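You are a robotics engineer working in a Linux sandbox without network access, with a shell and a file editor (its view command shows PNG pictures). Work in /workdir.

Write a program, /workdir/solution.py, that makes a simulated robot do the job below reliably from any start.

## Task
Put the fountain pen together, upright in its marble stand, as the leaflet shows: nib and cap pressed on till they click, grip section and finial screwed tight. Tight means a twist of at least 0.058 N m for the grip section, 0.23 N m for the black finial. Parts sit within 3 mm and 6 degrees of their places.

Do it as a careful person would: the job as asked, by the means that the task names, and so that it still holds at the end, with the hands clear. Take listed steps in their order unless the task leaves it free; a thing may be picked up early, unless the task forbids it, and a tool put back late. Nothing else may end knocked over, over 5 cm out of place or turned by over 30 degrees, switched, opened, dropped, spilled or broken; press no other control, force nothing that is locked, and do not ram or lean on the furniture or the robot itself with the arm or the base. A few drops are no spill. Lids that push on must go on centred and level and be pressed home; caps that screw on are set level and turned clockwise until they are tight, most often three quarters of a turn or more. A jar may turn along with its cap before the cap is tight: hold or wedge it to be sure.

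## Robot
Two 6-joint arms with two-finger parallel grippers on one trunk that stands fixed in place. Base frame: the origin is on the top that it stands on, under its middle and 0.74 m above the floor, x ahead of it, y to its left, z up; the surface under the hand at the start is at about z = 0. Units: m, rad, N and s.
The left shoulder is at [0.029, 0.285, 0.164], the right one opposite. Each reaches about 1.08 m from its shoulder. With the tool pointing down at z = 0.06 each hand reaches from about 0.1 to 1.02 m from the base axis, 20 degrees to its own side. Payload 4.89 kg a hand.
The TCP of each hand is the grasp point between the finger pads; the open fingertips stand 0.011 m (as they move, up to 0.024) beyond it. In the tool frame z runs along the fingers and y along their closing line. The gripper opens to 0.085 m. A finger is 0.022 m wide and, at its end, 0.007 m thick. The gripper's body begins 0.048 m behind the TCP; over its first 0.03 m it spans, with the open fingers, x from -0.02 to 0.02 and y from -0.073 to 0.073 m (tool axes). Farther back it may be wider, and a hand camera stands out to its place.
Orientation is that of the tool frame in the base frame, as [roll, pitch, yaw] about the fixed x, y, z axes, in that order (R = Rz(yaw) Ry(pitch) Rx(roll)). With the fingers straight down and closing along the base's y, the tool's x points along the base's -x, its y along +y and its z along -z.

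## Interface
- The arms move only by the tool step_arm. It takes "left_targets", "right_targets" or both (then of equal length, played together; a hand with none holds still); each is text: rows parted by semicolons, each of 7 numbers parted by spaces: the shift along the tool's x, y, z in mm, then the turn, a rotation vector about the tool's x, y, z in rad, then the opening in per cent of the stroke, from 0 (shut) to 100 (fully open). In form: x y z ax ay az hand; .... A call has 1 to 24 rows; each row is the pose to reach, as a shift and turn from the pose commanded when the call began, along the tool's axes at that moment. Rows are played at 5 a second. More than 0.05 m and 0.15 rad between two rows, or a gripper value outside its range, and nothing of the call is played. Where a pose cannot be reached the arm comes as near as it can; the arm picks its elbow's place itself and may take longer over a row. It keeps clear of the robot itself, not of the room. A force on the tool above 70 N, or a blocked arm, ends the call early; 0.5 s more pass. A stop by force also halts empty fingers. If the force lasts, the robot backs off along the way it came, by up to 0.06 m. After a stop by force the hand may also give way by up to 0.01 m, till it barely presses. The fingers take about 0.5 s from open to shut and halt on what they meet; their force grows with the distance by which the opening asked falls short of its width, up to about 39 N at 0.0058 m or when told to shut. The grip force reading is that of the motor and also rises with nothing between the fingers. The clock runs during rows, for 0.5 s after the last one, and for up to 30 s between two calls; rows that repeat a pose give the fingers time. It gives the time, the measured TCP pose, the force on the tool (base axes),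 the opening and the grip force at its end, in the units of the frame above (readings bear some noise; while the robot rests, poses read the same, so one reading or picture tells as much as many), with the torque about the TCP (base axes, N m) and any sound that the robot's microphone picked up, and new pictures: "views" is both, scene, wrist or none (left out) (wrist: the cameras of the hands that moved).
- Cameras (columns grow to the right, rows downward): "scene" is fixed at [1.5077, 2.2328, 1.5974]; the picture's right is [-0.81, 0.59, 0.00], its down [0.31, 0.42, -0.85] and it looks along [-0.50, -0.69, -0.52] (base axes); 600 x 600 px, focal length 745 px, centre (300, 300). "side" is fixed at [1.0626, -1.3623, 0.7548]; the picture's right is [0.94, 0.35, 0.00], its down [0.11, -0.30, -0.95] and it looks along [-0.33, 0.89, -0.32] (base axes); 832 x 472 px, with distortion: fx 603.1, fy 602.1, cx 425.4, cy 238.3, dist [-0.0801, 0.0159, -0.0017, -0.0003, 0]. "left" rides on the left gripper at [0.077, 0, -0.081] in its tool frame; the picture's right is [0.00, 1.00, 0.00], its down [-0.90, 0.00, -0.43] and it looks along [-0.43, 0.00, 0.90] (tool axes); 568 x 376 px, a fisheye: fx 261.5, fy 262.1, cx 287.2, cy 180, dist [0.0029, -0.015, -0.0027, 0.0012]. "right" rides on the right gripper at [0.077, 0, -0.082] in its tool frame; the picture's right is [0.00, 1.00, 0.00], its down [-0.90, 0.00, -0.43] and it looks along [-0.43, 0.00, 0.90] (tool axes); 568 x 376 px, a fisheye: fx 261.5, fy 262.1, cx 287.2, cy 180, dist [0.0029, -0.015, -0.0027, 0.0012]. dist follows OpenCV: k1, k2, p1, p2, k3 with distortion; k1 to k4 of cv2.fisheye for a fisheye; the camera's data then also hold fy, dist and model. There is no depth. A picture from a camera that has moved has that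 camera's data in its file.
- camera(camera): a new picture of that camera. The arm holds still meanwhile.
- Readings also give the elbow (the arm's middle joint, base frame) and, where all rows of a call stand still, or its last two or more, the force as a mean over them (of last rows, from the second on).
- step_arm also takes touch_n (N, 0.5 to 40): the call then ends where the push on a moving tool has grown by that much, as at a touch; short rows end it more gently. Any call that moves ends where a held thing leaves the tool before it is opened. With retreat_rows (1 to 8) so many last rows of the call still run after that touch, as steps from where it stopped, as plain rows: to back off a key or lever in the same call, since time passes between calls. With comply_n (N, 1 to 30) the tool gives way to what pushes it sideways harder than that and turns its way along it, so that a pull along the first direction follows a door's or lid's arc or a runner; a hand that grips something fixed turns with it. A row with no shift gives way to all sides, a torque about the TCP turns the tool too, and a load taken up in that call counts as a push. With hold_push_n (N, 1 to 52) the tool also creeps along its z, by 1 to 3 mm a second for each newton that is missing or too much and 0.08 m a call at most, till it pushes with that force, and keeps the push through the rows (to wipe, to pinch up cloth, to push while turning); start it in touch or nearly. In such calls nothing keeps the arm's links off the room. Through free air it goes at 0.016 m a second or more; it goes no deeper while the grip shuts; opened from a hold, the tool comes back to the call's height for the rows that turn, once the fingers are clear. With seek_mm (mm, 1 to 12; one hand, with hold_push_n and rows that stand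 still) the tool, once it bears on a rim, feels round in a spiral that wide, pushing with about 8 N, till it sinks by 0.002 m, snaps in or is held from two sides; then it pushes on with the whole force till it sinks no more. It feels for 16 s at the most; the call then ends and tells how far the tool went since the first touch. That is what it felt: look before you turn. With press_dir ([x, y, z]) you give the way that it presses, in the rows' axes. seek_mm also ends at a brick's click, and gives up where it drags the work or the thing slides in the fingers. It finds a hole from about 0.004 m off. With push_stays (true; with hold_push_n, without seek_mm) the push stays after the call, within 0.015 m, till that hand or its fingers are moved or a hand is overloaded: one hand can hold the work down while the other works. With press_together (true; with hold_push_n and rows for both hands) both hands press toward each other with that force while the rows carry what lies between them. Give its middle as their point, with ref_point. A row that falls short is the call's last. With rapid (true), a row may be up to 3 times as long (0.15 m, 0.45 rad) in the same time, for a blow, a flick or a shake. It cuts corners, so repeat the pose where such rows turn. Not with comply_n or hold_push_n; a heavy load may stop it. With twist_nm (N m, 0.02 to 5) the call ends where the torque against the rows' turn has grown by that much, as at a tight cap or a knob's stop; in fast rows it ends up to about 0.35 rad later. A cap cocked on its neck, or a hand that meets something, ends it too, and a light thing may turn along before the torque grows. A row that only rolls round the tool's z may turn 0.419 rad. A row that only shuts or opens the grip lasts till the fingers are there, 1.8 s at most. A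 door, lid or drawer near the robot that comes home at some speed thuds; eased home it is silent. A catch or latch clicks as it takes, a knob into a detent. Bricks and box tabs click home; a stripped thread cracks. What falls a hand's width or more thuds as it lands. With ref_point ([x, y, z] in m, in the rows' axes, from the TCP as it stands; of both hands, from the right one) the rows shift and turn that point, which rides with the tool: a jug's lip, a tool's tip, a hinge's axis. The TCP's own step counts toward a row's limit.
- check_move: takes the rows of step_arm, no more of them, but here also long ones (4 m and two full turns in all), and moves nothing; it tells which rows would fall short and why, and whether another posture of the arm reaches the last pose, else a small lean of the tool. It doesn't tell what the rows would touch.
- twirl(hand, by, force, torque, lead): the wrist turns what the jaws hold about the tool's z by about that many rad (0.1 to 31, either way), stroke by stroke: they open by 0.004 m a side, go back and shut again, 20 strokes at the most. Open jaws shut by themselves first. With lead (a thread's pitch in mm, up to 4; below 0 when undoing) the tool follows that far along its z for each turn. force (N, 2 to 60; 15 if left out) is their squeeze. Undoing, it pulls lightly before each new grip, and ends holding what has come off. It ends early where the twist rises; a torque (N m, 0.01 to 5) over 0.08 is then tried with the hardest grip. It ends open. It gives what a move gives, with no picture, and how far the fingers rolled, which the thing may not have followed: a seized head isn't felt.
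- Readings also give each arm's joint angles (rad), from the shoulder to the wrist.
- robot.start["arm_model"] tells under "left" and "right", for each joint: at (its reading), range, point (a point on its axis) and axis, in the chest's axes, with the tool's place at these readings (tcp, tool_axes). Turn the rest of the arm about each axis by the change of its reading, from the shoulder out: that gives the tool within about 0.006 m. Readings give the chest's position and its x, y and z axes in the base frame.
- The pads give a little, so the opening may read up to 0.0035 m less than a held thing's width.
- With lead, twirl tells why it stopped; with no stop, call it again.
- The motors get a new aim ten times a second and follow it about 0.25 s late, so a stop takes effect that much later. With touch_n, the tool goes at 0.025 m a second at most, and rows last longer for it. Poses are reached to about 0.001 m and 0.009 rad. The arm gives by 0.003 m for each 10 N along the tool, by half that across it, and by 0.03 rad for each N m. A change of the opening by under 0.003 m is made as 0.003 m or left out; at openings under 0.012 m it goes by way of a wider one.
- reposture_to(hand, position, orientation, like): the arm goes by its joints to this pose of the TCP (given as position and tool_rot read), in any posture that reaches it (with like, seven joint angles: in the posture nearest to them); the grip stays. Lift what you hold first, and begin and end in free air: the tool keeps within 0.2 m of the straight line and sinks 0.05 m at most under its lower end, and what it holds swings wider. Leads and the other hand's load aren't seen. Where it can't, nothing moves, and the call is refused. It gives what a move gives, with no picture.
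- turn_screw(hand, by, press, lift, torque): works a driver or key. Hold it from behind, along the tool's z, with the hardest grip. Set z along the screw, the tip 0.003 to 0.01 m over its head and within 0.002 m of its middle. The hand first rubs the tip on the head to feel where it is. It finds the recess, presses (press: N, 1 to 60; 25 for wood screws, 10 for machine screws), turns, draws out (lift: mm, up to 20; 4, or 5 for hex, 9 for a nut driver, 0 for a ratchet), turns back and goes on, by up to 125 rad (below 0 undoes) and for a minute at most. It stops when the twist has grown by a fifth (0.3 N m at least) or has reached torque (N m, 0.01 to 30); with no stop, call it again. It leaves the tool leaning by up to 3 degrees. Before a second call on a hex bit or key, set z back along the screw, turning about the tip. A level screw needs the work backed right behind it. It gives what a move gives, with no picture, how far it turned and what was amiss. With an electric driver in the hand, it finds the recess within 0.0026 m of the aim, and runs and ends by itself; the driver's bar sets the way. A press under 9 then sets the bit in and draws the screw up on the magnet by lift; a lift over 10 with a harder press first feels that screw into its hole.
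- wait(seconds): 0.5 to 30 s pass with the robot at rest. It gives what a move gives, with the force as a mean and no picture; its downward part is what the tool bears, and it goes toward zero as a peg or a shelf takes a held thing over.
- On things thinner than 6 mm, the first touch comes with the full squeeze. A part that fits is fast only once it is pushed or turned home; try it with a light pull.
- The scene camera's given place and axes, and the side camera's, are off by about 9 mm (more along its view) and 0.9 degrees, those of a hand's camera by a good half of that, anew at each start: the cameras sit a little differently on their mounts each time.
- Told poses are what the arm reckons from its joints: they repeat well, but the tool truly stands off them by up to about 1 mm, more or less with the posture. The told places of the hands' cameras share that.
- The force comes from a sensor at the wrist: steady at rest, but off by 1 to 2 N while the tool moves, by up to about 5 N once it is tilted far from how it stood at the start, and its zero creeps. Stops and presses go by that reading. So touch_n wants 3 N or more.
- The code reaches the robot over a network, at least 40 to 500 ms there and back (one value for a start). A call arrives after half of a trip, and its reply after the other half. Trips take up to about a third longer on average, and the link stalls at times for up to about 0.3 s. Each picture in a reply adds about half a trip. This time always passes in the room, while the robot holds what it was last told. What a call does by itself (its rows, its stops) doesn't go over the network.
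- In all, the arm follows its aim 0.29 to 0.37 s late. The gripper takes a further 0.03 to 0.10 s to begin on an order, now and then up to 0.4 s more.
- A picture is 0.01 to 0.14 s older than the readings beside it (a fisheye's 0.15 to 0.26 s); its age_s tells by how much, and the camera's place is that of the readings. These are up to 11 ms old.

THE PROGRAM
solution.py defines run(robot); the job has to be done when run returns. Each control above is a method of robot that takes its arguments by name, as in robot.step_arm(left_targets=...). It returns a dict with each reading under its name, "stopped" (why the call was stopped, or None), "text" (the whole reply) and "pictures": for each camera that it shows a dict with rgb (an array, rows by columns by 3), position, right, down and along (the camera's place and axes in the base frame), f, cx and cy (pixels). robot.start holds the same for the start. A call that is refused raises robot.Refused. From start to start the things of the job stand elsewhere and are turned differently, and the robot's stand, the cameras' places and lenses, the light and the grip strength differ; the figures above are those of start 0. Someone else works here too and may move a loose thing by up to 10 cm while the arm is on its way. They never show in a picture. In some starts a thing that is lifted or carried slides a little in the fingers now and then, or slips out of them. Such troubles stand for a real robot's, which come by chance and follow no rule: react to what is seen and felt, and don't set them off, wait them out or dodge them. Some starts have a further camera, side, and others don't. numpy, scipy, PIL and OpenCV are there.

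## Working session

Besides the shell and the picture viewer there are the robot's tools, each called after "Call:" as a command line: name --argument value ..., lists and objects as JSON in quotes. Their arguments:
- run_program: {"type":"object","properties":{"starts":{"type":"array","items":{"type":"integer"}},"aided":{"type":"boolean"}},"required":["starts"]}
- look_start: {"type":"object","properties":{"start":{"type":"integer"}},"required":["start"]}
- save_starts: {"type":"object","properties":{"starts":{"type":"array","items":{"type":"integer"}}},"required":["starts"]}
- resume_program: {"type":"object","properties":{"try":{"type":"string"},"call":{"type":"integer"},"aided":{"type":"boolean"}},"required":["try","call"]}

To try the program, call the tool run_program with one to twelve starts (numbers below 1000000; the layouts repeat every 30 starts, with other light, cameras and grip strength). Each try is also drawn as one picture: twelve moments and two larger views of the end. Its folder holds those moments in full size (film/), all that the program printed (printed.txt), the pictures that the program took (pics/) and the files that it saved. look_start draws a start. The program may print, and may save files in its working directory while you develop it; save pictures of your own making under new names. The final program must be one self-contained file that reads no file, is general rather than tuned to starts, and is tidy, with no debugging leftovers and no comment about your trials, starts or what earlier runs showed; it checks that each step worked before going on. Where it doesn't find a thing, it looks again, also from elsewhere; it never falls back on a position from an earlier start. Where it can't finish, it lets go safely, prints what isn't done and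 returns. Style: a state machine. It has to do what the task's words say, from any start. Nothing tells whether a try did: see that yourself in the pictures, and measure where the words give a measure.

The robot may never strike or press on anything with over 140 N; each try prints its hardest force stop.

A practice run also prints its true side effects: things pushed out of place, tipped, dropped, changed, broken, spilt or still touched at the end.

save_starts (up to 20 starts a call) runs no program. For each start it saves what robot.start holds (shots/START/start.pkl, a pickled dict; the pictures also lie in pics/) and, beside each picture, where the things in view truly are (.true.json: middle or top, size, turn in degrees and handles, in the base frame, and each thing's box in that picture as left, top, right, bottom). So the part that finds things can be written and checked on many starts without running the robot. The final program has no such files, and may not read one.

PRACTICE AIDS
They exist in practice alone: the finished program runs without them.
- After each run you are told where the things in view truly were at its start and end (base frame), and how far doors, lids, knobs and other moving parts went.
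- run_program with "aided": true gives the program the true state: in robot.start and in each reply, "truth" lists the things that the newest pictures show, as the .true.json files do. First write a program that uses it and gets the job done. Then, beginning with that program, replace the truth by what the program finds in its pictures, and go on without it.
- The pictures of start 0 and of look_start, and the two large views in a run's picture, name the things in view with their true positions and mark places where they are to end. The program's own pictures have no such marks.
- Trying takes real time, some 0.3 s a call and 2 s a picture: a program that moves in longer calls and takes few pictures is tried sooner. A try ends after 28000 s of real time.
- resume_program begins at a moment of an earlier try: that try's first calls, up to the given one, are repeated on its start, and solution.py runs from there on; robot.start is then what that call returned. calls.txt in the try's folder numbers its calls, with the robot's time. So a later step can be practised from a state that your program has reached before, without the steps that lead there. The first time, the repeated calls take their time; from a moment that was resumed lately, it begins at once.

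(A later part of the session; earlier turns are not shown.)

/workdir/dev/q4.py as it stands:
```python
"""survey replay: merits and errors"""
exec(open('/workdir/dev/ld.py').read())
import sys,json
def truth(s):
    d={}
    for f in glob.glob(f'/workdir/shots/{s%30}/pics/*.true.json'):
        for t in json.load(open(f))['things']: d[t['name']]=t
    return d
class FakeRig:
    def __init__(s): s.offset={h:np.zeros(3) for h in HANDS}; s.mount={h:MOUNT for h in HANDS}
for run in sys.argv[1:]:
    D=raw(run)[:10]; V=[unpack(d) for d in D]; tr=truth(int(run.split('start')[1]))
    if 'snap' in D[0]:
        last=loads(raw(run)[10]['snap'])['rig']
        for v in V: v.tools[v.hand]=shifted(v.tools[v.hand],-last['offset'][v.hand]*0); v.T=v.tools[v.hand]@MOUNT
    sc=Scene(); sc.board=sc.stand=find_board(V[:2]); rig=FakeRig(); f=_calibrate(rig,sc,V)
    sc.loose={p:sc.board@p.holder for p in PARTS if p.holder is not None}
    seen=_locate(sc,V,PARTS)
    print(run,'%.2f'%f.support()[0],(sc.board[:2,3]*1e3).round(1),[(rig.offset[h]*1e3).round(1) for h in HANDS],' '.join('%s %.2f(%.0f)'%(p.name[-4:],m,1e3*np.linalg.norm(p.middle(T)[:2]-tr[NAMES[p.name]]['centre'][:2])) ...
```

```bash
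cd /workdir; cat src/s90_job.py
```

```text
# ---------------------------------------------------------------------------
# The job, as a state machine: each state is a method that gives the next one
# ---------------------------------------------------------------------------

State = enum.Enum("State", "SURVEY NEXT SEARCH FIND PICK SHOVE LAY_DOWN CARRY ALIGN STEADY INSERT VERIFY "
                           "PRESS FACE REFACE HOLD SCREW TIGHTEN SQUARE RELOCATE RECOVER GIVE_UP FINISH DONE")
# How often a state may come up for one part.
PATIENCE = collections.defaultdict(lambda: 12, {State.SURVEY: 4, State.SEARCH: 70, State.FIND: 25, State.ALIGN: 30})
# What follows once a part sits on the pen.
FASTENING = {GRIP: State.HOLD, NIB: State.PRESS, CAP: State.PRESS, CLIP: State.FACE, FINIAL: State.REFACE}
# Before these states, a click fit that has been heard to come apart is pressed home again.
AFTER_FASTENING = (State.FACE, State.SQUARE, State.NEXT)
# What ends a step: a trouble, or a reckoning that what was seen or read leaves without an answer.
FAILURES = (Trouble, ValueError, TypeError, LookupError, cv2.error)
# For the left hand, and mirrored for the right: x, y, z over the board, azimuth, lean, opening.
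SURVEY_POSES = [(0.03, 0.2, 0.15, -90, 0, 0.085), (0.04, 0.06, 0.13, -140, 0, 0.03), (0.08, 0.1, 0.13, 0, 10, 0.05),
                (0.02, 0.16, 0.15, 90, 0, 0.015)]
SEARCH_SPOTS = grid([0.15, 0.02, -0.11], [0.36, 0.22, 0.075, -0.075, -0.22, -0.36], [0.0])


class Job(Worker):
    def __init__(self, robot):
        super().__init__(robot)
        self.todo = [None] + PARTS
        self.visits = collections.Counter()
        self.doubts = []
        self.trouble = None
        self.hand = self.spin = self.axis = self.lay = self.team = None
        self.spots, self.refuted, self.tried = [], [], []

    @property
    def part(self):
        return self.todo[0]

    def run(self):
        state = State.SURVEY
        while state is not State.DONE:
            state = self.step(state)

    def step(self, state):
        if self.rig.heard == "pop" and state in AFTER_FASTENING and self.visits[State.PRESS] < 4:
            state = State.PRESS
        self.visits[state] += 1
        if self.visits[state] > PATIENCE[state]:
            self.trouble = f"{state.name.lower()} did not succeed; the last trouble: {self.trouble}"
            state = State.GIVE_UP
        try:
            return getattr(self, state.name.lower())()
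        except FAILURES as trouble:
            self.trouble = trouble
            return State.RELOCATE if isinstance(trouble, Moved) else State.RECOVER

    def survey(self):
        """Find the board, calibrate the cameras on it, and note where the parts seem to be."""
        rig, scene, views = self.rig, self.scene, []
        for hand in HANDS:
            rise, spin = (0, 90) if self.visits[State.SURVEY] == 1 else (0.05, -50)
            rig.slide(hand, shifted(rig.tool(hand), rise * EZ) @ turn(EZ, spin * SIDE[hand]))
            rig.grey[hand] = None
            views.append(rig.look(hand, mat_points(pose([0.5, 0, MAT_TOP]))))
        scene.site = scene.board = scene.stand = find_marks(views, STAND_MARKS + PEG_MARKS[:1], [0])
        if scene.board is None:
            return State.SURVEY
        scene.loose = {part: scene.board @ part.holder for part in PARTS if part.holder is not None}
        for hand in HANDS:
            self.mover.park(OTHER[hand])
            for x, y, z, azimuth, lean, opening in SURVEY_POSES:
                tool = scene.board @ pose([x, y * SIDE[hand], z]) @ aimed(azimuth * SIDE[hand], lean)
                if self.mover.try_go(hand, tool, opening):
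                    views.append(self.look(hand))
        if calibrate(rig, scene, views).support()[0] < 0.4:
            return State.SURVEY
        scene.loose = {part: T for part, (merit, T) in locate(scene, views, PARTS).items() if merit > LIKELY}
        return State.NEXT

    def next(self):
        self.todo.pop(0)
        self.visits.clear()
        self.spots, self.refuted, self.tried = [], [], []
        self.rig.heard = None
        return State.FIND if self.todo else State.FINISH

    def note(self, views, point, least):
        """Take from pictures of a place where the present part is, and the others that are near or unknown.

        Gives the merit of the present part's sighting."""
        follow(self.scene, views)
        loose = self.scene.loose
        parts = [part for part in self.todo if part not in loose or np.linalg.norm(part.middle(loose[part]) - point) < 0.15]
        seen = locate(self.scene, views, parts)
        loose.pop(self.part, None)
        loose.update({part: T for part, (merit, T) in seen.items() if merit > (least if part is self.part else SURE)})
        return seen.get(self.part, [0])[0]

    def search(self):
        """Look over the board for the part, one place after the other; now and then on the pen, if it has been there."""
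        part, loose, visits = self.part, self.scene.loose, self.visits[State.SEARCH]
        if self.visits[State.VERIFY] and visits % 20 == 7:
            self.scene.pen[part] = pose(part.release * EZ)
            return State.VERIFY
        self.spots = self.spots or list(apply(self.scene.board, SEARCH_SPOTS))
        spot, toward = self.spots.pop(0), heading(137 * visits)
        view = self.view_of(spot, (0.2, 0.25), lambda along: 3 + along @ toward)
        merit = self.note([view], spot, LIKELY) if view else 0
        if part in loose and merit < SURE and sum(apart(part, loose[part], T) < 0.015 for T in self.refuted) > visits // 18:
            del loose[part]
        return State.FIND if part in loose else State.SEARCH

    def search_near(self, point):
        self.spots = sorted([point * [1, 1, 0] + MAT_TOP * EZ, *apply(self.scene.board, SEARCH_SPOTS)],
                            key=lambda spot: np.linalg.norm(spot - point))
        return State.SEARCH

    def find(self):
        """Look closely, from two sides, at where the part is thought to be."""
        part, scene = self.part, self.scene
        if part not in scene.loose and part not in scene.untouched:
            return State.SEARCH
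        thought, views = scene.loose[part] if part in scene.loose else scene.board @ part.holder, []
        point = part.middle(thought)
        toward = heading(azimuth_of(thought[:3, 2]) + 45 + 110 * self.visits[State.FIND])
        for _ in range(2):
            views.append(self.view_of(point, (0.15, 0.18), lambda along: 1.2 + along @ toward))
            if views[-1] is None:
                raise Trouble(f"no camera gets near the {part.name}")
            toward = np.cross(EZ, unit(point - views[-1].T[:3, 3]))
        self.note(views, point, SURE if self.visits[State.FIND] < 4 else LIKELY)
        if part in scene.loose:
            return State.PICK if apart(part, scene.loose[part], thought) < 0.03 else State.FIND
        self.refuted.append(thought)
        return State.SEARCH if self.spots else self.search_near(point)

    def approach(self, grasps):
        """Take a hand to above the first of some grasps that it gets to; gives that grasp, or None."""
        for grasp in grasps:
            if self.mover.go(grasp.hand, backed(grasp.tool, HOVER), grasp.opening):
                self.hand, self.spots = grasp.hand, []
                self.tried.append(grasp.tool)
                return grasp
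        return None

    def untried(self, grasps, count):
        """The first so many of some grasps that are unlike those that have failed."""
        def new(grasp):
            ways = [inv(T) @ grasp.tool for T in self.tried]
            return all(np.linalg.norm(way[:3, 3]) > 0.004 or np.linalg.norm(rotvec(way)) > 0.3 for way in ways)

        return itertools.islice(filter(new, grasps), count)

    def pick(self):
        """Take the part so that it can go onto the pen; failing that, just so as to lay it down better."""
        part, planner = self.part, self.planner
        self.lay = self.scene.loose[part]
        teams = planner.teams(part) if part is FINIAL and self.visits[State.PICK] < 5 else []
        planner.steadying = {holder: H for holder, H, _ in reversed(teams)}
        grasp = (self.approach(best_first(self.untried(planner.direct(part, self.lay, {}), 12))[:4])
                 or self.approach(self.untried(planner.reachable(part, planner.pinches(part, self.lay)), 6)))
        if grasp is None:
            return State.SHOVE
        self.take(part, grasp)
        return State.CARRY if grasp.style else State.LAY_DOWN

    def shove(self):
        """Push a part that the jaws can't get round out into the open."""
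        part, planner = self.part, self.planner
        shove = self.approach(self.untried(planner.reachable(part, planner.shoves(part, self.lay)), 8))
        if shove is None:
            self.tried = []
            raise Trouble(f"the jaws can't get at the {part.name}")
        self.push(part, shove)
        return State.FIND

    def lay_down(self):
        """Lay the part in an open place, turned so that it can be grasped well."""
        part, hold = self.scene.held[self.hand]
        self.draw_up(self.hand)
        for P in itertools.islice(self.planner.resting_places(self.hand, part, hold, self.lay, {}), 8):
            if self.mover.go(self.hand, shifted(P @ inv(hold), 0.03 * EZ)):
                self.set_down(self.hand, P)
                return State.FIND
        raise Trouble(f"there is no place to lay the {part.name} down")

    def carry(self):
        """Bring the part over the pen, and the other hand to where it sees both."""
        rig, scene, hand = self.rig, self.scene, self.hand
        part, hold = scene.held[hand]
        self.draw_up(hand)
        for _, self.spin in self.planner.spins(hand, part, hold)[:6]:
            tools = [scene.on_axis(z, self.spin) @ inv(hold) for z in (part.entry + 0.005, part.release, top_station(part))]
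            if self.mover.go(hand, tools[2]):
                marks = ring_marks(scene.on_axis(part.entry), part.width / 2, -0.006, 0.008)
                sight = unit(marks.mean(0) - (tools[0] @ MOUNT)[:3, 3])
                self.post(hand, tools + [backed(tools[1], HOVER)], rig.width(hand), marks,
                          lambda along: (0.6 + abs(along @ unit(np.cross(sight, EZ)))) * np.linalg.norm(np.cross(along, sight)))
                return State.ALIGN
        return State.LAY_DOWN

    def align(self):
        """See how the part sits in the hand and over the pen, and bring it into line just above it."""
        rig, scene, hand = self.rig, self.scene, self.hand
        part, hold = scene.held[hand]
        middle = apply(hold, part.zone.mean() * EZ)
        slides = [np.zeros(6)] + [sign * np.r_[way] for sign in (1, -1)
                                  for way in ((0, 0, 0.006, 0, 0, 0), (0.006, 0, 0, 0, 0, 0), (0, 0, 0, 0, 0.3, 0))]
        fit = self.fit_pen(hand, part, [about(middle, six) @ hold for six in slides])
        if not self.holding(hand):
            raise Trouble(f"the {part.name} has slipped out")
        if fit.support_of(part)[0] < (SEEN if self.visits[State.CARRY] < 3 else GLIMPSED):
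            return State.LAY_DOWN
        scene.held[hand], self.axis = (part, fit.hold), fit.axis
        height = (inv(fit.axis) @ rig.tool(hand) @ fit.hold)[2, 3]

        def tool_at(z, aside=0.0):
            return fit.axis @ turn(EZ, self.spin) @ pose([aside, 0, z]) @ inv(fit.hold)

        if angle(fit.hold[:3, 2], hold[:3, 2]) > 8 or apart(part, fit.hold, hold) > 0.004:
            return State.CARRY
        if height > part.entry + 0.009:
            aside = 0.0015 if part is CLIP else 0.0
            rig.slide(hand, tool_at(height, aside))
            self.carefully(hand, rig.slide(hand, tool_at(part.entry + 0.005, aside), 0.004, touch_n=6))
            return State.ALIGN
        rig.settle(hand, tool_at(part.entry + 0.003), fit.hold[:3, 3])
        return State.STEADY if self.planner.steadying else State.INSERT

    def steady(self):
        """The finial's thread takes with a jolt that can ease the grip section: hold the cap still for that."""
        scene, holder = self.scene, OTHER[self.hand]
        H = self.planner.steadying[holder]
        way_in = functools.partial(self.mover.try_go, holder, backed(scene.stand @ H, STANDOFF), CAP.width + 2 * GAPE)
        if way_in() or self.mover.park(holder) and way_in():
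            self.reach(holder, self.fit_pen(holder, CAP, [scene.pen[CAP]]).axis @ H, exactly=True)
            self.grip(holder, CAP.width)
        return State.INSERT

    def insert(self):
        """Lower the part onto the pen, and let go if it is caught there: one that sticks would draw the pen up again."""
        rig, scene, hand = self.rig, self.scene, self.hand
        part, hold = scene.held[hand]

        def height():
            return (inv(self.axis) @ rig.tool(hand) @ hold)[2, 3]

        rig.shift(hand, (part.release - height()) * self.axis[:3, 2], 0.002, touch_n=8)
        if not self.holding(hand):
            raise Trouble(f"the {part.name} has slipped out")
        if height() > part.caught:
            rig.shift(hand, (part.entry + 0.005 - height()) * self.axis[:3, 2])
            self.free_hands()
            return State.ALIGN if self.visits[State.INSERT] % 3 else State.LAY_DOWN
        scene.pen[part] = pose(height() * EZ) @ turn(EZ, self.spin)
        del scene.held[hand]
        self.let_go(hand, part.width + GAPE)
        self.free_hands()
        return State.VERIFY

    def verify(self):
        """See that the part sits on the pen, as low and straight as it should before it is fastened."""
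        part, scene = self.part, self.scene
        rest, left_at = part.seat + (MM if part.pushes else part.thread), scene.pen[part]
        perched = shifted(left_at, max(part.entry - 0.008 - left_at[2, 3], 0) * EZ)
        cocked = [about(part.middle(perched), [0, 0, 0, *0.45 * heading(phi)]) @ perched for phi in range(0, 360, 60)]
        guesses = [shifted(left_at, (rest - left_at[2, 3]) * EZ)] + [left_at] * bool(abs(left_at[2, 3] - rest) > 0.003)
        guesses += [part.end_for_end(left_at)] * (part is GRIP)
        for look in range(3):
            if look or self.visits[State.VERIFY] > 1:
                self.surround(part, 120 * look + 50 * self.visits[State.VERIFY])
            fit = self.fit_pen(self.hand, part, guesses + cocked * bool(look), enough=1)
            T, seen = fit.pen[part], fit.support_of(part)[0] > SEEN
            if part is CARTRIDGE and fit.mouth_is_filled():
                T, seen = guesses[0], True
            if seen and T[2, 3] < rest + max(0.0025, (part.release - part.seat) / 2) and angle(T[:3, 2], EZ) < 10:
                scene.pen[part] = pose((np.clip(T[2, 3], part.seat, rest) if part.thread else rest) * EZ) @ turn(EZ, spin_of(T))
                return FASTENING.get(part, State.NEXT)
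        del scene.pen[part]
        if not seen:
            return self.search_near(scene.stand[:3, 3])
        scene.loose[part] = fit.axis @ T
        return State.PICK

    def turner(self, part, by):
        """Choose the hand and azimuth from which to turn a part of the pen by so much; gives the azimuth and turn."""
        azimuths = np.arange(0, 360, 10)
        if part is CLIP:
            azimuths = np.round(spin_of(self.scene.pen[CLIP])) + grid([0, 180], range(-30, 31, 10)).sum(1)
        for hand in (self.hand, OTHER[self.hand]):
            for other in (self.mover.swept(OTHER[hand], [self.rig.tool(OTHER[hand])]), None):
                way = self.planner.twist(hand, part, azimuths, by, other)
                if way and abs(way[1]) >= min(abs(by), 60):
                    self.hand = hand
                    if other is None:
                        self.mover.make_way(OTHER[hand])
                    return way
        raise Trouble(f"no hand gets over the {part.name}")

    def press(self):
        """Press the nib or the cap on, harder each time, till it clicks; through the part on top, if that is another."""
        part, rig = self.part, self.rig
        fitted = CAP if CAP in self.scene.pen else NIB
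        azimuth, _ = self.turner(part, 0)
        self.hover(self.hand, part, azimuth)
        self.seize(self.hand, part, azimuth, self.fit_pen(self.hand, part, [self.scene.pen[part]]).axis)
        for force in fitted.pushes:
            rig.rows(self.hand, [pose()] * 8, hold_push_n=force)
            if rig.heard == "snap":
                break
        rig.rows(self.hand, [pose()] * 5, hold_push_n=2)
        self.release(self.hand, part)
        if rig.heard != "snap" and self.visits[State.PRESS] < 4:
            return State.PRESS
        self.doubts += [f"the {fitted.name} did not click"] * (rig.heard != "snap")
        self.scene.pen[part][2, 3] = part.seat
        return State.FACE if part.front else State.SQUARE if part is FINIAL else State.NEXT

    def faces_front(self, shown, handle, attempt):
        """Whether the nib or the clip faces the front; if it doesn't, a hand turns it by a part of the pen.

        The nib's turn shows best from straight above, the clip's from the front."""
        scene = self.scene
        azimuth, by = self.turner(handle, -spin_of(scene.pen[shown]))
        if shown is CLIP or not self.overlook(self.hand, azimuth):
            self.hover(self.hand, handle, azimuth)
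        if shown is CLIP and (attempt == 1 or self.mover.parked(OTHER[self.hand])):
            waiting, gripping = self.over(handle, azimuth)
            tools = [waiting] + [gripping @ turn(EZ, spin) for spin in np.linspace(0, -by, 5)]
            self.post(self.hand, tools, handle.width, ring_marks(scene.on_axis(0.142), 0.006, -0.006, 0.012),
                      lambda along: 0.1 + min(along @ scene.stand[:3, 0], 0) ** 2)
        spins = (0, 40, -40, 80, -80, 130, -130, 180) if attempt == 1 else (0, 15, -15)
        fit = self.fit_pen(self.hand, shown, [scene.pen[shown] @ turn(EZ, spin) for spin in spins], enough=1)
        spin = spin_of(fit.pen[shown])
        scene.pen[shown] = pose(shown.seat * EZ) @ turn(EZ, spin)
        if abs(spin) < 2 or attempt > 5:
            self.doubts += [f"the {shown.name} faces {spin:.0f} degrees off the front"] * bool(abs(spin) > 5)
            return True
        azimuth, by = self.turner(handle, -spin)
        self.hover(self.hand, handle, azimuth)
        self.seize(self.hand, handle, azimuth, fit.axis)
        done, _ = self.roll(self.hand, -by, 10, lift=0.0015 * (handle is CLIP))
        self.release(self.hand, handle)
        scene.pen[shown] = scene.pen[shown] @ turn(EZ, -done)
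        return False

    def face(self):
        """Turn the nib or the clip toward the front."""
        return State.NEXT if self.faces_front(self.part, self.part, self.visits[State.FACE]) else State.FACE

    def reface(self):
        """The finial's thread takes with a jolt that may swing the loose clip round: turn that back."""
        return State.HOLD if self.faces_front(CLIP, CLIP, self.visits[State.REFACE]) else State.REFACE

    def hold(self):
        """Hold the pen from the side, so that it can't turn along while the part is screwed on."""
        part, base = self.part, COUNTERHOLD[self.part]
        for hand in HANDS:
            self.mover.make_way(hand)
        for holder, H, way in self.planner.teams(part)[:12]:
            self.hand, self.team = OTHER[holder], way
            if (self.mover.go(holder, backed(self.scene.stand @ H, STANDOFF), base.width + 2 * GAPE)
                    and self.mover.try_go(self.hand, self.over(part, way[0])[0], part.width + GAPE)):
                self.reach(holder, self.fit_pen(holder, part, [self.scene.pen[part]]).axis @ H, exactly=True)
                self.grip(holder, base.width)
                return State.SCREW
        raise Trouble(f"no hand gets to hold the {base.name}")

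    def screw(self):
        """Screw the part down by two turns or so, or till it is snug."""
        part, hand, (azimuth, by) = self.part, self.hand, self.team
        fit = self.fit_pen(hand, part, [self.scene.pen[part]])
        if fit.support_of(part)[0] < SEEN:
            raise Trouble(f"the {part.name} is not seen on the pen")
        height = np.clip(fit.pen[part][2, 3], part.seat, part.seat + part.thread)
        self.scene.pen[part] = pose(height * EZ)
        self.seize(hand, part, azimuth, fit.axis)
        turned, snug = 0, False
        while turned < 720 and not snug:
            done, snug = self.stroke(hand, part, -by, 22, 0.1)
            turned += done
        height = max(height - PITCH * turned / 360, part.seat)
        self.scene.pen[part] = pose(height * EZ)
        if snug and height < part.seat + 0.002:
            return State.TIGHTEN
        self.release(hand, part)
        return State.SCREW

    def tighten(self):
        """Turn on slowly till the twist is well over what is asked."""
        part = self.part
        tight = any(self.stroke(self.hand, part, min(-self.team[1], 60), 2.6, twist)[1] for twist in part.torques)
        self.release(self.hand, part)
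        if not tight and self.visits[State.TIGHTEN] < 3:
            return State.SCREW
        self.doubts += [f"the {part.name} may not be tight"] * (not tight)
        self.scene.pen[part] = pose(part.seat * EZ)
        self.free_hands()
        return State.SQUARE if part is FINIAL else State.NEXT

    def square(self):
        """The pen creeps round in the holding hand while the finial is tightened: turn all of it back."""
        return State.NEXT if self.faces_front(CLIP, FINIAL, self.visits[State.SQUARE]) else State.SQUARE

    def free_hands(self):
        """Let go of the pen."""
        for hand in HANDS:
            if hand not in self.scene.held and self.rig.opening[hand] == 0:
                self.let_go(hand, self.rig.width(hand) + 2 * GAPE, STANDOFF)

    def relocate(self):
        """The board or the stand has been moved: find both again from high up."""
        rig, scene = self.rig, self.scene
        self.free_hands()
        for hand in sorted(HANDS, key=lambda hand: -rig.tool(hand)[2, 3]):
            rig.shift(hand, max(0.25 - rig.tool(hand)[2, 3], 0.02) * EZ, 0.03)
            self.mover.park(hand)
        views = [self.look(hand) for hand in HANDS]
        board, stand = find_marks(views, PEG_MARKS, range(-15, 16, 3)), find_marks(views, STAND_MARKS, range(-75, 91, 15))
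        scene.move_board(scene.board if board is None else board)
        scene.stand = scene.stand if stand is None else stand
        follow(scene, views, doubt=10)
        return State.RECOVER

    def recover(self):
        """After a step that failed: free the hands, and go on from what is known of the part."""
        rig, scene, part, hand = self.rig, self.scene, self.part, self.hand
        if part is None:
            return State.SURVEY
        self.free_hands()
        for arm in HANDS:
            rig.mend_posture(arm, self.mover.PARKED[arm])
        if hand not in scene.held:
            return State.VERIFY if part in scene.pen else State.FIND
        place, on_pen = part.middle(rig.tool(hand) @ scene.held[hand][1]), self.on_pen(hand)
        rig.shift(hand, 0.02 * EZ)
        if self.holding(hand):
            return State.CARRY
        del scene.held[hand]
        rig.jaws(hand, part.width + GAPE)
        if on_pen is None:
            return self.search_near(place)
        scene.pen[part] = pose(part.entry * EZ) @ turn(EZ, spin_of(on_pen))
        return State.VERIFY

    def give_up(self):
        """Let go safely, and note what is left to do."""
        self.doubts.append(f"{self.trouble}; not put on: " + ", ".join(part.name for part in self.todo if part))
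        with contextlib.suppress(*FAILURES):
            self.free_hands()
            if self.hand in self.scene.held:
                self.lay_down()
        return State.FINISH

    def finish(self):
        """Take the hands away, and tell what is not done or could not be made sure of."""
        for hand in HANDS * (self.scene.board is not None):
            with contextlib.suppress(*FAILURES):
                self.mover.make_way(hand)
        print("Not done: " + "; ".join(self.doubts) + "." if self.doubts else "The pen is put together.")
        return State.DONE


def run(robot):
    Job(robot).run()
```

```bash
cd /workdir; cat src/s85_work.py; cat src/s75_pen.py
```

```text
# ---------------------------------------------------------------------------
# What the hands do
# ---------------------------------------------------------------------------

EMPTY = 0.002           # jaws that are shut to less than this hold nothing
LIKELY, SURE = 0.3, 0.45    # merits of a sighting
GLIMPSED, SEEN, WELL_SEEN = 0.3, 0.41, 0.6  # shares of a part's edges that a fit has found


def rolling(degrees, pace, sink=0.0):
    count = min(int(abs(degrees) / pace) + 1, 22)
    return [pose(share * sink * EZ) @ turn(EZ, share * degrees) for share in np.arange(1, count + 1) / count]


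class Worker:
    def __init__(self, robot):
        self.rig, self.scene = Rig(robot), Scene()
        self.mover = Mover(self.rig, self.scene)
        self.planner = Planner(self.mover)

    # Looking

    def look(self, hand):
        return self.rig.look(hand, mat_points(self.scene.board))

    def view_of(self, point, distances, liking):
        """A picture of a place on the board from above, or None."""
        marks = ring_marks(pose(point), 0.012, 0.004)
        bodies = self.scene.bodies(without=self.scene.loose)
        for hand in HANDS if point[1] > 0 else HANDS[::-1]:
            places = self.planner.lookouts(hand, marks, bodies, None, (58, 70), distances, liking)
            if any(self.mover.go(hand, T, STROKE) for T in itertools.islice(places, 5)):
                return self.look(hand)
        return None

    def post(self, worker, tools, width, marks, liking):
        """Post the other hand where it sees some marks on the pen, clear of a hand that works in some poses."""
        hand, swept = OTHER[worker], self.mover.swept(worker, tools + [self.rig.tool(worker)], width + GAPE)
        places = self.planner.lookouts(hand, marks, [(hand_shape(width), tools[0])], swept, (12, 22, 35, 48), (0.11, 0.13, 0.16, 0.2, 0.25), liking)
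        if not any(self.mover.try_go(hand, T, STROKE) for T in itertools.islice(places, 12)):
            self.mover.park(hand)

    def surround(self, part, azimuth):
        """Post both hands where they see a part on the pen, looking about along an azimuth."""
        marks = ring_marks(self.scene.stand @ self.scene.pen[part], part.width / 2, part.length - 0.006, part.length + 0.002)
        for hand in HANDS:
            toward = heading(azimuth + 45 * SIDE[hand])
            self.post(hand, [self.rig.tool(hand)], self.rig.width(hand), marks, lambda along: 1.2 + along @ toward)

    def best_fit(self, views, hand, part, guesses, enough):
        """Fit the pen with a part that is on it or held over it, from the best of some guesses.

        A held part counts as having slid from the first guess only if another one fits clearly better."""
        unsure, fits = part if part in self.scene.pen else None, []
        for index, guess in enumerate(guesses):
            for spans in ((4, 3, 2.5, 2, 2), (10, 7, 5, 3.5, 2.5, 2, 2)):
                fit = PenFit(self.rig, self.scene, views, hand, unsure, guess, spans)
                fits.append((np.prod(fit.support_of(part)) * fit.support()[0] * (0.87 if index and not unsure else 1), fit))
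            _, best = max(fits, key=lambda item: item[0])
            if best.support_of(part)[0] > enough:
                break
        return best

    def fit_pen(self, hand, part, guesses, enough=WELL_SEEN):
        """Look with both hands, and make that fit."""
        fit = self.best_fit([self.look(h) for h in HANDS], hand, part, guesses, enough)
        if fit.stand_missing():
            raise Moved("the stand is not where it was")
        self.scene.stand = fit.level_stand()
        return fit

    # Taking and letting go

    def holding(self, hand):
        return self.rig.width(hand) > EMPTY

    def grip(self, hand, width):
        """Shut the jaws on something of a known width; if they meet none, they open and draw back."""
        opening = self.rig.opening[hand]
        self.rig.jaws(hand, 0)
        found = self.rig.width(hand)
        if not max(width - 0.0035, EMPTY) < found < width + 0.002:
            self.let_go(hand, opening)
            raise Trouble(f"the {hand} jaws shut to {found / MM:.1f} mm, not {width / MM:.1f}")

    def let_go(self, hand, opening, by=HOVER):
        self.rig.jaws(hand, opening)
        self.rig.shift(hand, -by * self.rig.tool(hand)[:3, 2])

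    def reach(self, hand, tool, exactly=False):
        """Go along the fingers to a pose, gently at the end."""
        rig, start = self.rig, self.rig.tool(hand)
        *aside, distance = (inv(start) @ tool)[:3, 3]
        if np.hypot(*aside) > 0.015 or distance > 0.1:
            raise Trouble(f"the {hand} hand is not in line with its grasp")
        stopped = rig.slide(hand, backed(tool, distance - 0.005))
        if exactly:
            rig.settle(hand, backed(tool, distance - 0.005), np.zeros(3), -tool[:3, 2])
        stopped = stopped or rig.shift(hand, (inv(rig.tool(hand)) @ tool)[2, 3] * tool[:3, 2], 0.004, touch_n=5)
        short = (inv(rig.tool(hand)) @ tool)[2, 3]
        if stopped:
            rig.shift(hand, -(0.0008 if short < 0.0015 else distance - short) * tool[:3, 2])
        if stopped and short >= 0.0015:
            raise Trouble(f"the {hand} hand met something {short / MM:.0f} mm short of its grasp")

    def take(self, part, grasp):
        """From above a loose part: see that it is still there, grasp it and lift it."""
        rig, scene, hand = self.rig, self.scene, grasp.hand
        hold = inv(grasp.tool) @ scene.loose[part]
        others = scene.bodies([part]) + [(SHEET, scene.board)]
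        P, fit = refine(part, scene.loose[part], [self.look(hand)], others, level=True)
        if fit.support()[0] < GLIMPSED and len(fit.owner) > 20:
            raise Trouble(f"the {part.name} is not where it was")
        scene.loose[part] = P
        self.reach(hand, P @ inv(hold))
        self.grip(hand, grasp.width)
        scene.held[hand] = part, hold
        del scene.loose[part]
        scene.untouched.discard(part)
        self.carefully(hand, rig.shift(hand, 0.04 * EZ))

    def on_pen(self, hand):
        """The pose, from the stand, of what a hand holds, if that is about in line with the pen; else None."""
        T = inv(self.scene.stand) @ self.rig.tool(hand) @ self.scene.held[hand][1]
        return T if np.hypot(*T[:2, 3]) < 0.03 else None

    def draw_up(self, hand):
        """Lift what a hand holds straight off the pen."""
        T = self.on_pen(hand)
        lacking = 0 if T is None else top_station(self.scene.held[hand][0]) - T[2, 3]
        if lacking > 0.004:
            self.carefully(hand, self.rig.shift(hand, lacking * EZ))

    def push(self, part, shove):
        """From above, put shut fingers beside a loose part and push it along."""
        rig, hand = self.rig, shove.hand
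        self.reach(hand, shove.tool, exactly=True)
        rig.shift(hand, shove.travel, 0.004, touch_n=5)
        rig.shift(hand, -0.003 * unit(shove.travel))
        rig.shift(hand, -HOVER * shove.tool[:3, 2])
        rig.jaws(hand, GAPE)
        self.scene.loose[part] = shove.outcome

    def carefully(self, hand, stopped):
        if stopped or not self.holding(hand):
            raise Trouble(f"the {hand} hand's load: {stopped or 'gone'}")

    def set_down(self, hand, P):
        """From above, lower what a hand holds to a pose on the mat, and leave it there."""
        rig, (part, hold) = self.rig, self.scene.held[hand]
        rig.shift(hand, (P[2, 3] - (rig.tool(hand) @ hold)[2, 3]) * EZ, 0.003, touch_n=4)
        del self.scene.held[hand]
        self.scene.loose[part] = P
        self.let_go(hand, rig.width(hand) + GAPE)

    # Work on the pen from above

    def overlook(self, hand, azimuth):
        """Bring a hand's camera right over the pen, if it gets there."""
        eye = self.scene.on_axis(self.scene.pen_top() + 0.06)
        return any(self.mover.go(hand, eye @ aimed(azimuth + aside, 0) @ pose(-MOUNT[:3, 3])) for aside in (0, 40, -40, 80, -80))

    def headroom(self, part):
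        """How far a hand has to rise from its grip on a part of the pen to be clear above it all."""
        return self.scene.pen_top() - self.scene.pen[part][2, 3] - part.lows[0] + 0.015

    def over(self, part, azimuth):
        """The pose in which a hand waits over a part of the pen, and the one in which it grips it."""
        tool = self.scene.stand @ from_above(part, self.scene.pen[part][2, 3], azimuth)
        return backed(tool, self.headroom(part)), tool

    def hover(self, hand, part, azimuth):
        if not any(go(hand, self.over(part, azimuth)[0], part.width + GAPE) for go in (self.mover.try_go, self.mover.go)):
            raise Trouble(f"the {hand} hand finds no way to the {part.name}")

    def seize(self, hand, part, azimuth, axis):
        """From over it, grip a part of the pen on the axis that a fit has given."""
        self.reach(hand, axis @ from_above(part, self.scene.pen[part][2, 3], azimuth), exactly=True)
        self.grip(hand, part.width)

    def release(self, hand, part):
        self.let_go(hand, part.width + GAPE, self.headroom(part))

    def roll(self, hand, degrees, pace, sink=0.0, lift=0.0, **options):
        """Turn a hand clockwise by so many degrees a row, sinking along or lifted meanwhile.

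        Gives how far it went, and whether it was stopped."""
        before, rows = self.rig.tool(hand), rolling(degrees, pace, sink)
        if lift:
            rows = [backed(row, lift) for row in [pose()] + rows] + rows[-1:]
        stopped = self.rig.rows(hand, rows, **options)
        return spin_of(inv(before) @ self.rig.tool(hand)), stopped not in (None, SHORT)

    def stroke(self, hand, part, degrees, pace, twist):
        """One stroke of screwing, from a grip to a new one; gives the same as roll."""
        done, stopped = self.roll(hand, degrees, pace, PITCH * degrees / 360, twist_nm=twist)
        back = rolling(-done, 23)
        rows = [pose()] + back + back[-1:] * 3
        self.rig.rows(hand, rows, [part.width + GAPE] * (len(rows) - 1) + [0])
        return done, stopped


class PenFit(Fit):
    """Fits the pen in its stand, and what a hand holds over it, to pictures taken at one moment.

    The given hand's told pose counts as exact, so stand, axis and hold are as that hand has to take
    them.  pen holds the parts' poses from the axis.  unsure is a part on the pen whose height,
    lean and turn are to be found out; guess is its pose, or the held part's, to start from."""

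    def __init__(self, rig, scene, views, hand, unsure, guess, spans):
        self.scene, self.tool, self.views = scene, rig.tool(hand), views
        self.load, self.first_hold = scene.held.get(hand, (None, None))
        self.first_pen = dict(scene.pen)
        if unsure is None:
            self.first_hold = guess
        else:
            self.first_pen[unsure] = guess
        sigmas = [[0.0012] * 3 + [0.002, 0.002, 0.005], [0.0003] * 2 + [0.0001, 0.012, 0.012, 1e-6]]
        sigmas.append([0.003, 0.0003, 0.003, 0.015, 0.06, 0.015] if self.load else [1e-6] * 6)
        for part in scene.pen:
            play = 0.0004 if part in (CARTRIDGE, BAND, CLIP) else 0.0001
            sigmas.append([0.001, 0.001, 0.004, 0.04, 0.04, 0.3 if part.front else 1e-6] if part is unsure
                          else [play, play, 0.0002, 1e-6, 1e-6, 0.05 if part.front else 1e-6])
        sigmas += [[0.0003] * 3 + [0.002] * 3 if view.hand == hand else [0.0012] * 3 + [0.003] * 3 for view in views]
        self.rest = [(SHEET, scene.board)] + scene.pegs() + scene.lying_about()
        super().__init__(views, self.arrange, np.ravel(sigmas), spans)
        self.arrange(self.x)

    def arrange(self, x):
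        x = x.reshape(-1, 6)
        self.stand = self.scene.stand @ nudge(x[0])
        self.axis = self.stand @ about(SOCKET.middle, x[1])
        self.pen = {part: T @ nudge(six) for (part, T), six in zip(self.first_pen.items(), x[3:])}
        fitted = [(part.shape, self.axis @ T) for part, T in self.pen.items()]
        if self.load:
            self.hold = about(apply(self.first_hold, self.load.zone.mean() * EZ), x[2]) @ self.first_hold
            fitted.append((self.load.shape, self.tool @ self.hold))
        fitted += [(shape, self.stand @ T) for shape, T in STAND]
        return [(view.T @ nudge(six), fitted, self.rest + view.hands()) for view, six in zip(self.views, x[3 + len(self.pen):])]

    def level_stand(self):
        """The stand's pose, kept flat on the mat."""
        return self.scene.stand @ nudge(self.x[:6] * [1, 1, 0, 0, 0, 1])

    def support_of(self, part):
        share, count = self.support([*self.pen, self.load].index(part))
        return min(share, count / 20), count

    def mouth_is_filled(self):
        """Whether the barrel's mouth is pale with the cartridge's neck, whose edges hardly show against the mat."""
        points = apply(self.axis, grid((-MM, 0, MM), (-MM, 0, MM), [BARREL.seat + BARREL.length + 0.5 * MM]))
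        pale = []
        for view, (camera, _, _) in zip(self.views, self.arrange(self.x)):
            rays, pixels = points - camera[:3, 3], view.pixel(apply(inv(camera), points))
            free = view.shows(pixels) & np.isinf(trace(view.hands(), camera[:3, 3], unit(rays))[0])
            if free.all() and angle(rays[0], -EZ) < 65 and np.linalg.norm(rays[0]) < 0.3:
                pale.append(np.median(view.sample(pixels[None])[0], axis=0).min() > 0.28)
        return bool(pale) and all(pale)

    def stand_missing(self):
        """Whether the stand should show well in the pictures, and doesn't."""
        own = self.owner >= len(self.pen) + bool(self.load)
        return own.sum() > 100 and self.agrees[own].mean() < 0.2
```

```bash
cd /workdir; cat tmp/q4.py; cat dev/ld.py; cat dev/job.py; cat dev/mk.py; ls runs | tail -40; df -h /workdir | tail -1
```

```text
import pickle,glob,sys,numpy as np
w=lambda a:(a+180)%360-180
for f in sorted(sum([glob.glob(f'/workdir/runs/{r}*/truths.pkl') for r in sys.argv[1:]],[])):
    T=pickle.load(open(f,'rb')); off={}; out=[]; last=None
    for d in T:
        y={t['name']:t['yaw'] for t in d['truth'] or [] if 'yaw' in t and t['centre'][2]>0.06}
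        tag=d['tag']
        if tag.split()[0] not in('nib','cap','clip','nial'): continue
        if tag.startswith('nib') and 'FACE' not in tag: continue
        nib=None
        if 'gold nib' in y:
            nib=y['gold nib']
            for k in('pen barrel','grip section'):
                if k in y: off[k]=y[k]-nib
        else:
            for k in('grip section','pen barrel'):
                if k in y and k in off: nib=y[k]-off[k]; break
        if nib is None: continue
        clip=y.get('pocket clip') if tag.startswith('nial') or tag=='clip FACE' else None
        s='%d'%w(nib-90)+('' if clip is None else '/%d'%w(clip-90)); key=tag.split()[0][:3]+tag.split()[1][:3].lower()
        if last and last[0]==key: last[1].append(s)
        else: last=(key,[s]); out.append(last)
    def show(k,v):
        u=[v[0]]
        for x in v[1:]:
            if x!=u[-1] and '/' in x or ('/' not in v[-1] and x!=u[-1]): u.append(x)
        return k[3:].upper()+' '+(u[-1] if k in('nibfac',) or k[3:] in('fin','pic','ali','sea') else '>'.join(u[:1]+u[1:][-2:]))
    print(f.split('/')[3][4:].replace('start',''),' '.join(('| ' if k[3:]=='fin' else '')+show(k,v) for k,v in out if k[3:] not in('pic','sea')))
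"""offline loader for Job runs"""
exec(open('/workdir/dev/job.py').read())
from view import sheet,zoom,gam
from PIL import Image
def unpack(d):
    v=View.__new__(View); v.__dict__.update(d); v.tools=dict(v.tools); v.rgb=v.rgb.astype(np.float32); v.develop(v.grey); return v
def raw(run): return [d for f in sorted(glob.glob(sorted(glob.glob(f'/workdir/runs/{run}*'),key=len)[0]+'/views*.pkl')) for d in pickle.load(open(f,'rb'))]
def views(run,*ns): return [unpack(d) for d in raw(run) if d['n'] in ns]
st0=pickle.load(open('/workdir/shots/0/start.pkl','rb'))
class R0: start=st0
def job_at(v):
    j=Job(R0); restore(j,loads(v.snap))
    for h in HANDS:
        T=v.tools[h]; j.rig.read[h+'_position']=T[:3,3]-j.rig.offset[h]; j.rig.read[h+'_tool_rot']=Rotation.from_matrix(T[:3,:3]).as_euler('xyz'); j.rig.read[h+'_grip_width']=v.widths[h]
    return j
def draw(v,fitted,rest=(),c=None,r=None,s=2,span=2,g=0.8,ry=None,cam=None):
    kept=v.T; v.T=v.T if cam is None else cam
    if c is None: c=v.size/2; r=c[0]; ry=c[1]
    elif len(c)==3: c=v.project(np.array(c))
    ry=ry or r; im=gam(zoom(v.rgb.astype(np.uint8),c,r,s,ry),g)
    if len(fitted):
      o,loc,pix,n,i,ou=expected_edges(v,list(fitted)+list(rest),len(fitted))
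      if len(o):
        f,cl=seek_edges(v,pix,n,i,ou,span)
        for p,q,k in zip(pix,pix+f[:,None]*n,cl):
            P=(p-c+[r,ry])*s; Q=(q-c+[r,ry])*s
            cv2.circle(im,tuple((P*16).astype(int)),10,(255,0,0) if k>0 else (255,0,255),-1,cv2.LINE_AA,4)
            if k>0: cv2.line(im,tuple((P*16).astype(int)),tuple((Q*16).astype(int)),(0,255,0),1,cv2.LINE_AA,4)
    v.T=kept; return im
def tru(v,part): return next((t for t in v.truth or [] if t['name']==NAMES[part.name]),None)
"""dev wrapper: logging, truth, state pickles.  solution.py: exec(open(job.py)); run=make(...)"""
import sys; sys.path.insert(0,'/workdir/dev')
import build, pickle, time, glob, os, traceback, copy, io
exec(build.source())
np.set_printoptions(precision=4, suppress=True, linewidth=170)
NAMES={'barrel':'pen barrel','ink cartridge':'ink cartridge','gold band':'gold band','grip section':'grip section','gold nib':'gold nib','cap':'teal pen cap','pocket clip':'pocket clip','black finial':'black finial'}
class Pk(pickle.Pickler):
    def persistent_id(s,o):
        if isinstance(o,Part): return ('part',o.name)
        if isinstance(o,State): return ('state',o.name)
class Unpk(pickle.Unpickler):
    def persistent_load(s,i): return State[i[1]] if i[0]=='state' else next(p for p in PARTS if p.name==i[1])
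SKIP=('rig','scene','mover','planner','n','log','t0','out','full','stop','truths','quiet','light','files')
def snapshot(j):
    return dict(job={k:(str(v) if isinstance(v,Exception) else v) for k,v in j.__dict__.items() if k not in SKIP and isinstance(v,(list,dict,tuple,str,int,float,np.ndarray,np.number,type(None),Exception,set))},
        scene=dict(j.scene.__dict__),rig={k:v for k,v in j.rig.__dict__.items() if k in('offset','mount','grey','opening','heard')},n=j.n)
def dumps(o):
    f=io.BytesIO(); Pk(f).dump(o); return f.getvalue()
def loads(b): return Unpk(io.BytesIO(b)).load()
def restore(j,d):
    j.__dict__.update(d['job']); j.scene.__dict__.update(d['scene']); j.rig.__dict__.update(d['rig']); j.n=d['n']
    if j.scene.site is None: j.scene.site=j.scene.board
    j.rig.heard=[None,*re.findall('snap|pop',str(j.rig.heard))][-1]
_locate,_refine,_calibrate,_track=locate,refine,calibrate,track
def track(T,*a,**k):
    r=_track(T,*a,**k)
    if J and (r is None or r is not T): J.say('  TRACK',len(a[0]),None if r is None else ((r-T)[:2,3]*1e3).round(1))
    return r
J=None
def locate(scene,views,parts):
    r=_locate(scene,views,parts)
    if J: J.say('  seen '+', '.join('%s %.2f%s'%(p.name[-4:],m,J.err(p,T)) for p,(m,T) in r.items() if m>0.2 or p is J.part))
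    return r
def calibrate(rig,scene,views):
    f=_calibrate(rig,scene,views)
    if J: J.say('  cal %.2f n%d'%(f.support()[0],len(views)),scene.board[:2,3],'off',(f.x[3:6]*1e3).round(1),(f.x[12:15]*1e3).round(1))
    return f
class Dev(Job):
    maxsearch,maxrecover=25,6
    def __init__(s,robot,stop=None):
        global J
        super().__init__(robot); J=s; s.n=0; s.log=[]; s.out=open('log.txt','w'); s.stop=stop; s.truths={}; s.full=[]; s.light=[]; s.files=0; s.t0=time.time()
        call,look=s.rig.call,s.rig.look
        def counted(name,**k):
            s.n+=1; r=call(name,**k)
            for t in r.get('truth') or []: s.truths[t['name']]=t
            if r.get('stopped') or r.get('heard'):
                h='left' if 'left_targets' in k else 'right'
                s.say('  #%d %s %s F%s T%s w%.1f'%(s.n,(r.get('stopped') or '')[:60],r.get('heard') or '',r[h+'_contact_force'],r[h+'_wrist_torque'],r[h+'_grip_width']*1e3))
            return r
        def looked(h,pts):
            v=look(h,pts); d=dict(v.__dict__); d.update(rgb=v.rgb.astype(np.uint8),image=None,maps=None,broad=None,grey=s.rig.grey[h],tools=dict(v.tools),n=s.n,truth=s.rig.read.get('truth'),tag=s.full[-1][0],snap=dumps(snapshot(s)))
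            s.log.append((v if s.full[-1][0].endswith('SURVEY') else None,d)); return v
        rows=s.rig.rows
        def rowed(*a,**k):
            r=rows(*a,**k)
            if r==SHORT:
                Q=[s.rig.arms[h].joints(s.rig.tool(h),False) for h in HANDS]; A,B=[s.mover.swept(h,[s.rig.tool(h)]) for h in HANDS]
                D=np.linalg.norm(A[:,None,:3]-B[:,:3],axis=2)-A[:,3:]-B[:,3]; i,k=np.unravel_index(D.argmin(),D.shape)
                s.say('  #%d SHORT %s'%(s.n,a[0]),Q[0].round(2),Q[1].round(2),'pair',i,k,'%.0f'%(D.min()*1e3))
            return r
        s.rig.call,s.rig.look,s.rig.rows=counted,looked,rowed
    def say(s,*a): print(*a,file=s.out,flush=True)
    def err(s,p,T):
        t=s.truths.get(NAMES[p.name])
        return '' if t is None else '(%.0f)'%(np.linalg.norm(p.middle(T)[:2]-t['centre'][:2])*1e3)
    def fit_pen(s,hand,part,guesses,*a,**k):
        before=s.scene.stand; f=super().fit_pen(hand,part,guesses,*a,**k); held=part not in s.scene.pen
        T=inv(f.axis)@f.tool@f.hold if held else f.pen[part]; t=s.truths.get(NAMES[part.name])
        txt=''
        if held: D=inv(s.scene.held[hand][1])@f.hold; txt='dhold %s %.0f'%((D[:3,3]*1e3).round(1),angle(D[:3,2],EZ))
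        s.say('  fit #%d %.2f/%d all %.2f'%(s.n,*f.support_of(part),f.support()[0]),(T[:3,3]*1e3).round(1),'tilt %.1f spin %.0f'%(angle(T[:3,2],EZ),spin_of(T)),txt,'st',((s.scene.stand-before)[:2,3]*1e3).round(1),
              '' if t is None else 'TRUE z%.0f t%s y%s'%(t['foot_top_z'][0]*1e3-9,t['tilt'],t['yaw']-90))
        return f
    def take(s,part,g):
        s.say('  grasp %s %.1f %s open %.0f'%(g.hand,g.merit,g.style and tuple(round(float(x),4) for x in g.style),g.opening*1e3)); super().take(part,g); s.say('  w%.1f'%(s.rig.width(g.hand)*1e3))
    def step(s,state):
        name=s.todo[0].name[-4:].strip() if s.todo and s.todo[0] else ''
        s.full.append((name+' '+state.name,s.n,dumps((state,snapshot(s)))))
        if (s.stop and s.stop(s,state)) or s.visits[State.SEARCH]>s.maxsearch or s.visits[State.RECOVER]>s.maxrecover: s.say('STOP'); print('DEV STOP',s.full[-1][0]); return State.DONE
        s.say('%s %s #%d t%.0f r%.0f'%(name,state.name,s.n,s.rig.read['clock'],time.time()-s.t0))
        r=super().step(state)
        if state is State.RELOCATE: s.say('  board',s.scene.board[:2,3],'%.1f'%spin_of(s.scene.board),'stand',s.scene.stand[:2,3],'%.1f'%spin_of(s.scene.stand))
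        if r in(State.RECOVER,State.RELOCATE) and state is not State.RELOCATE: s.say('  TROUBLE',s.trouble if isinstance(s.trouble,Trouble) else ''.join(traceback.format_exception(s.trouble))[-900:])
        if state is State.SURVEY:
            for v,d in s.log: d['T']=d['T'] if v is None else v.T
            s.log=[(None,d) for v,d in s.log]
        if len(s.log)>=25: s.flush()
        return r
    def flush(s):
        for v,d in s.log: d['T']=d['T'] if v is None else v.T
        D=[d for v,d in s.log]; s.log=[]
        pickle.dump(D,open('views%02d.pkl'%s.files,'wb')); s.files+=1
        s.light+=[{k:d[k] for k in('n','tag','hand','truth')} for d in D]
    def go(s,state):
        try:
            while state is not State.DONE: state=s.step(state)
        except Exception: s.say(traceback.format_exc()); print(traceback.format_exc()[-700:])
        s.flush()
        pickle.dump(s.light,open('truths.pkl','wb'))
        pickle.dump(dict(states=s.full,start={k:s.rig.robot.start[k] for k in('arm_model','chest position')}),open('states.pkl','wb'))
        odd=collections.Counter(t for t,_,_ in s.full if t.split()[-1] in('RECOVER','SEARCH','LAY_DOWN','SHOVE','GIVE_UP'))
        print('calls',s.n,'clock %.0f real %.0f'%(s.rig.read['clock'],time.time()-s.t0),dict(odd))
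def make(resume=None,stop=None,only=None,tweak=None):
    def run(robot):
        state=State.SURVEY
        if resume:
            D=pickle.load(open(sorted(glob.glob(f'/workdir/runs/{resume[0]}*/states.pkl'),key=len)[0],'rb'))
            for k,v in D['start'].items(): robot.start.setdefault(k,v)
        j=Dev(robot,stop)
        if only:
            j.todo=[None]+only[int(os.getcwd().split('start')[-1].split('_')[0])%30]; j.stop=lambda j,state: state is State.INSERT
        if resume:
            state,d=loads([b for t,n,b in D['states'] if n==resume[1]][0]); restore(j,d)
        if tweak: state=tweak(j) or state
        j.go(state)
    return run
"""mk.py dev|final : write /workdir/solution.py"""
import sys,build
src=build.source()
if sys.argv[1]=='dev':
    job=open('/workdir/dev/job.py').read().replace("import sys; sys.path.insert(0,'/workdir/dev')\n",'').replace('import build, ','import ').replace('exec(build.source())\n','')
    src+='\n\n'+job+'\nrun=make(%s)\n'%(sys.argv[2] if len(sys.argv)>2 else '')
open('/workdir/solution.py','w').write(src); compile(src,'solution','exec')
059_start88
060_start88
061_start118
061_start60
061_start63
061_start64
061_start65
061_start70
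061_start73
061_start74
061_start75
061_start77
061_start79
061_start99
062_start88
063_start88
064_start100
064_start102
064_start103
064_start106
064_start111
064_start114
064_start116
064_start119
064_start81
064_start92
064_start93
064_start97
065_start120
065_start121
065_start122
065_start123
065_start124
065_start125
065_start126
065_start127
065_start128
065_start129
065_start130
065_start131
/dev/vda        252G  8.4G   73G  11% /
```

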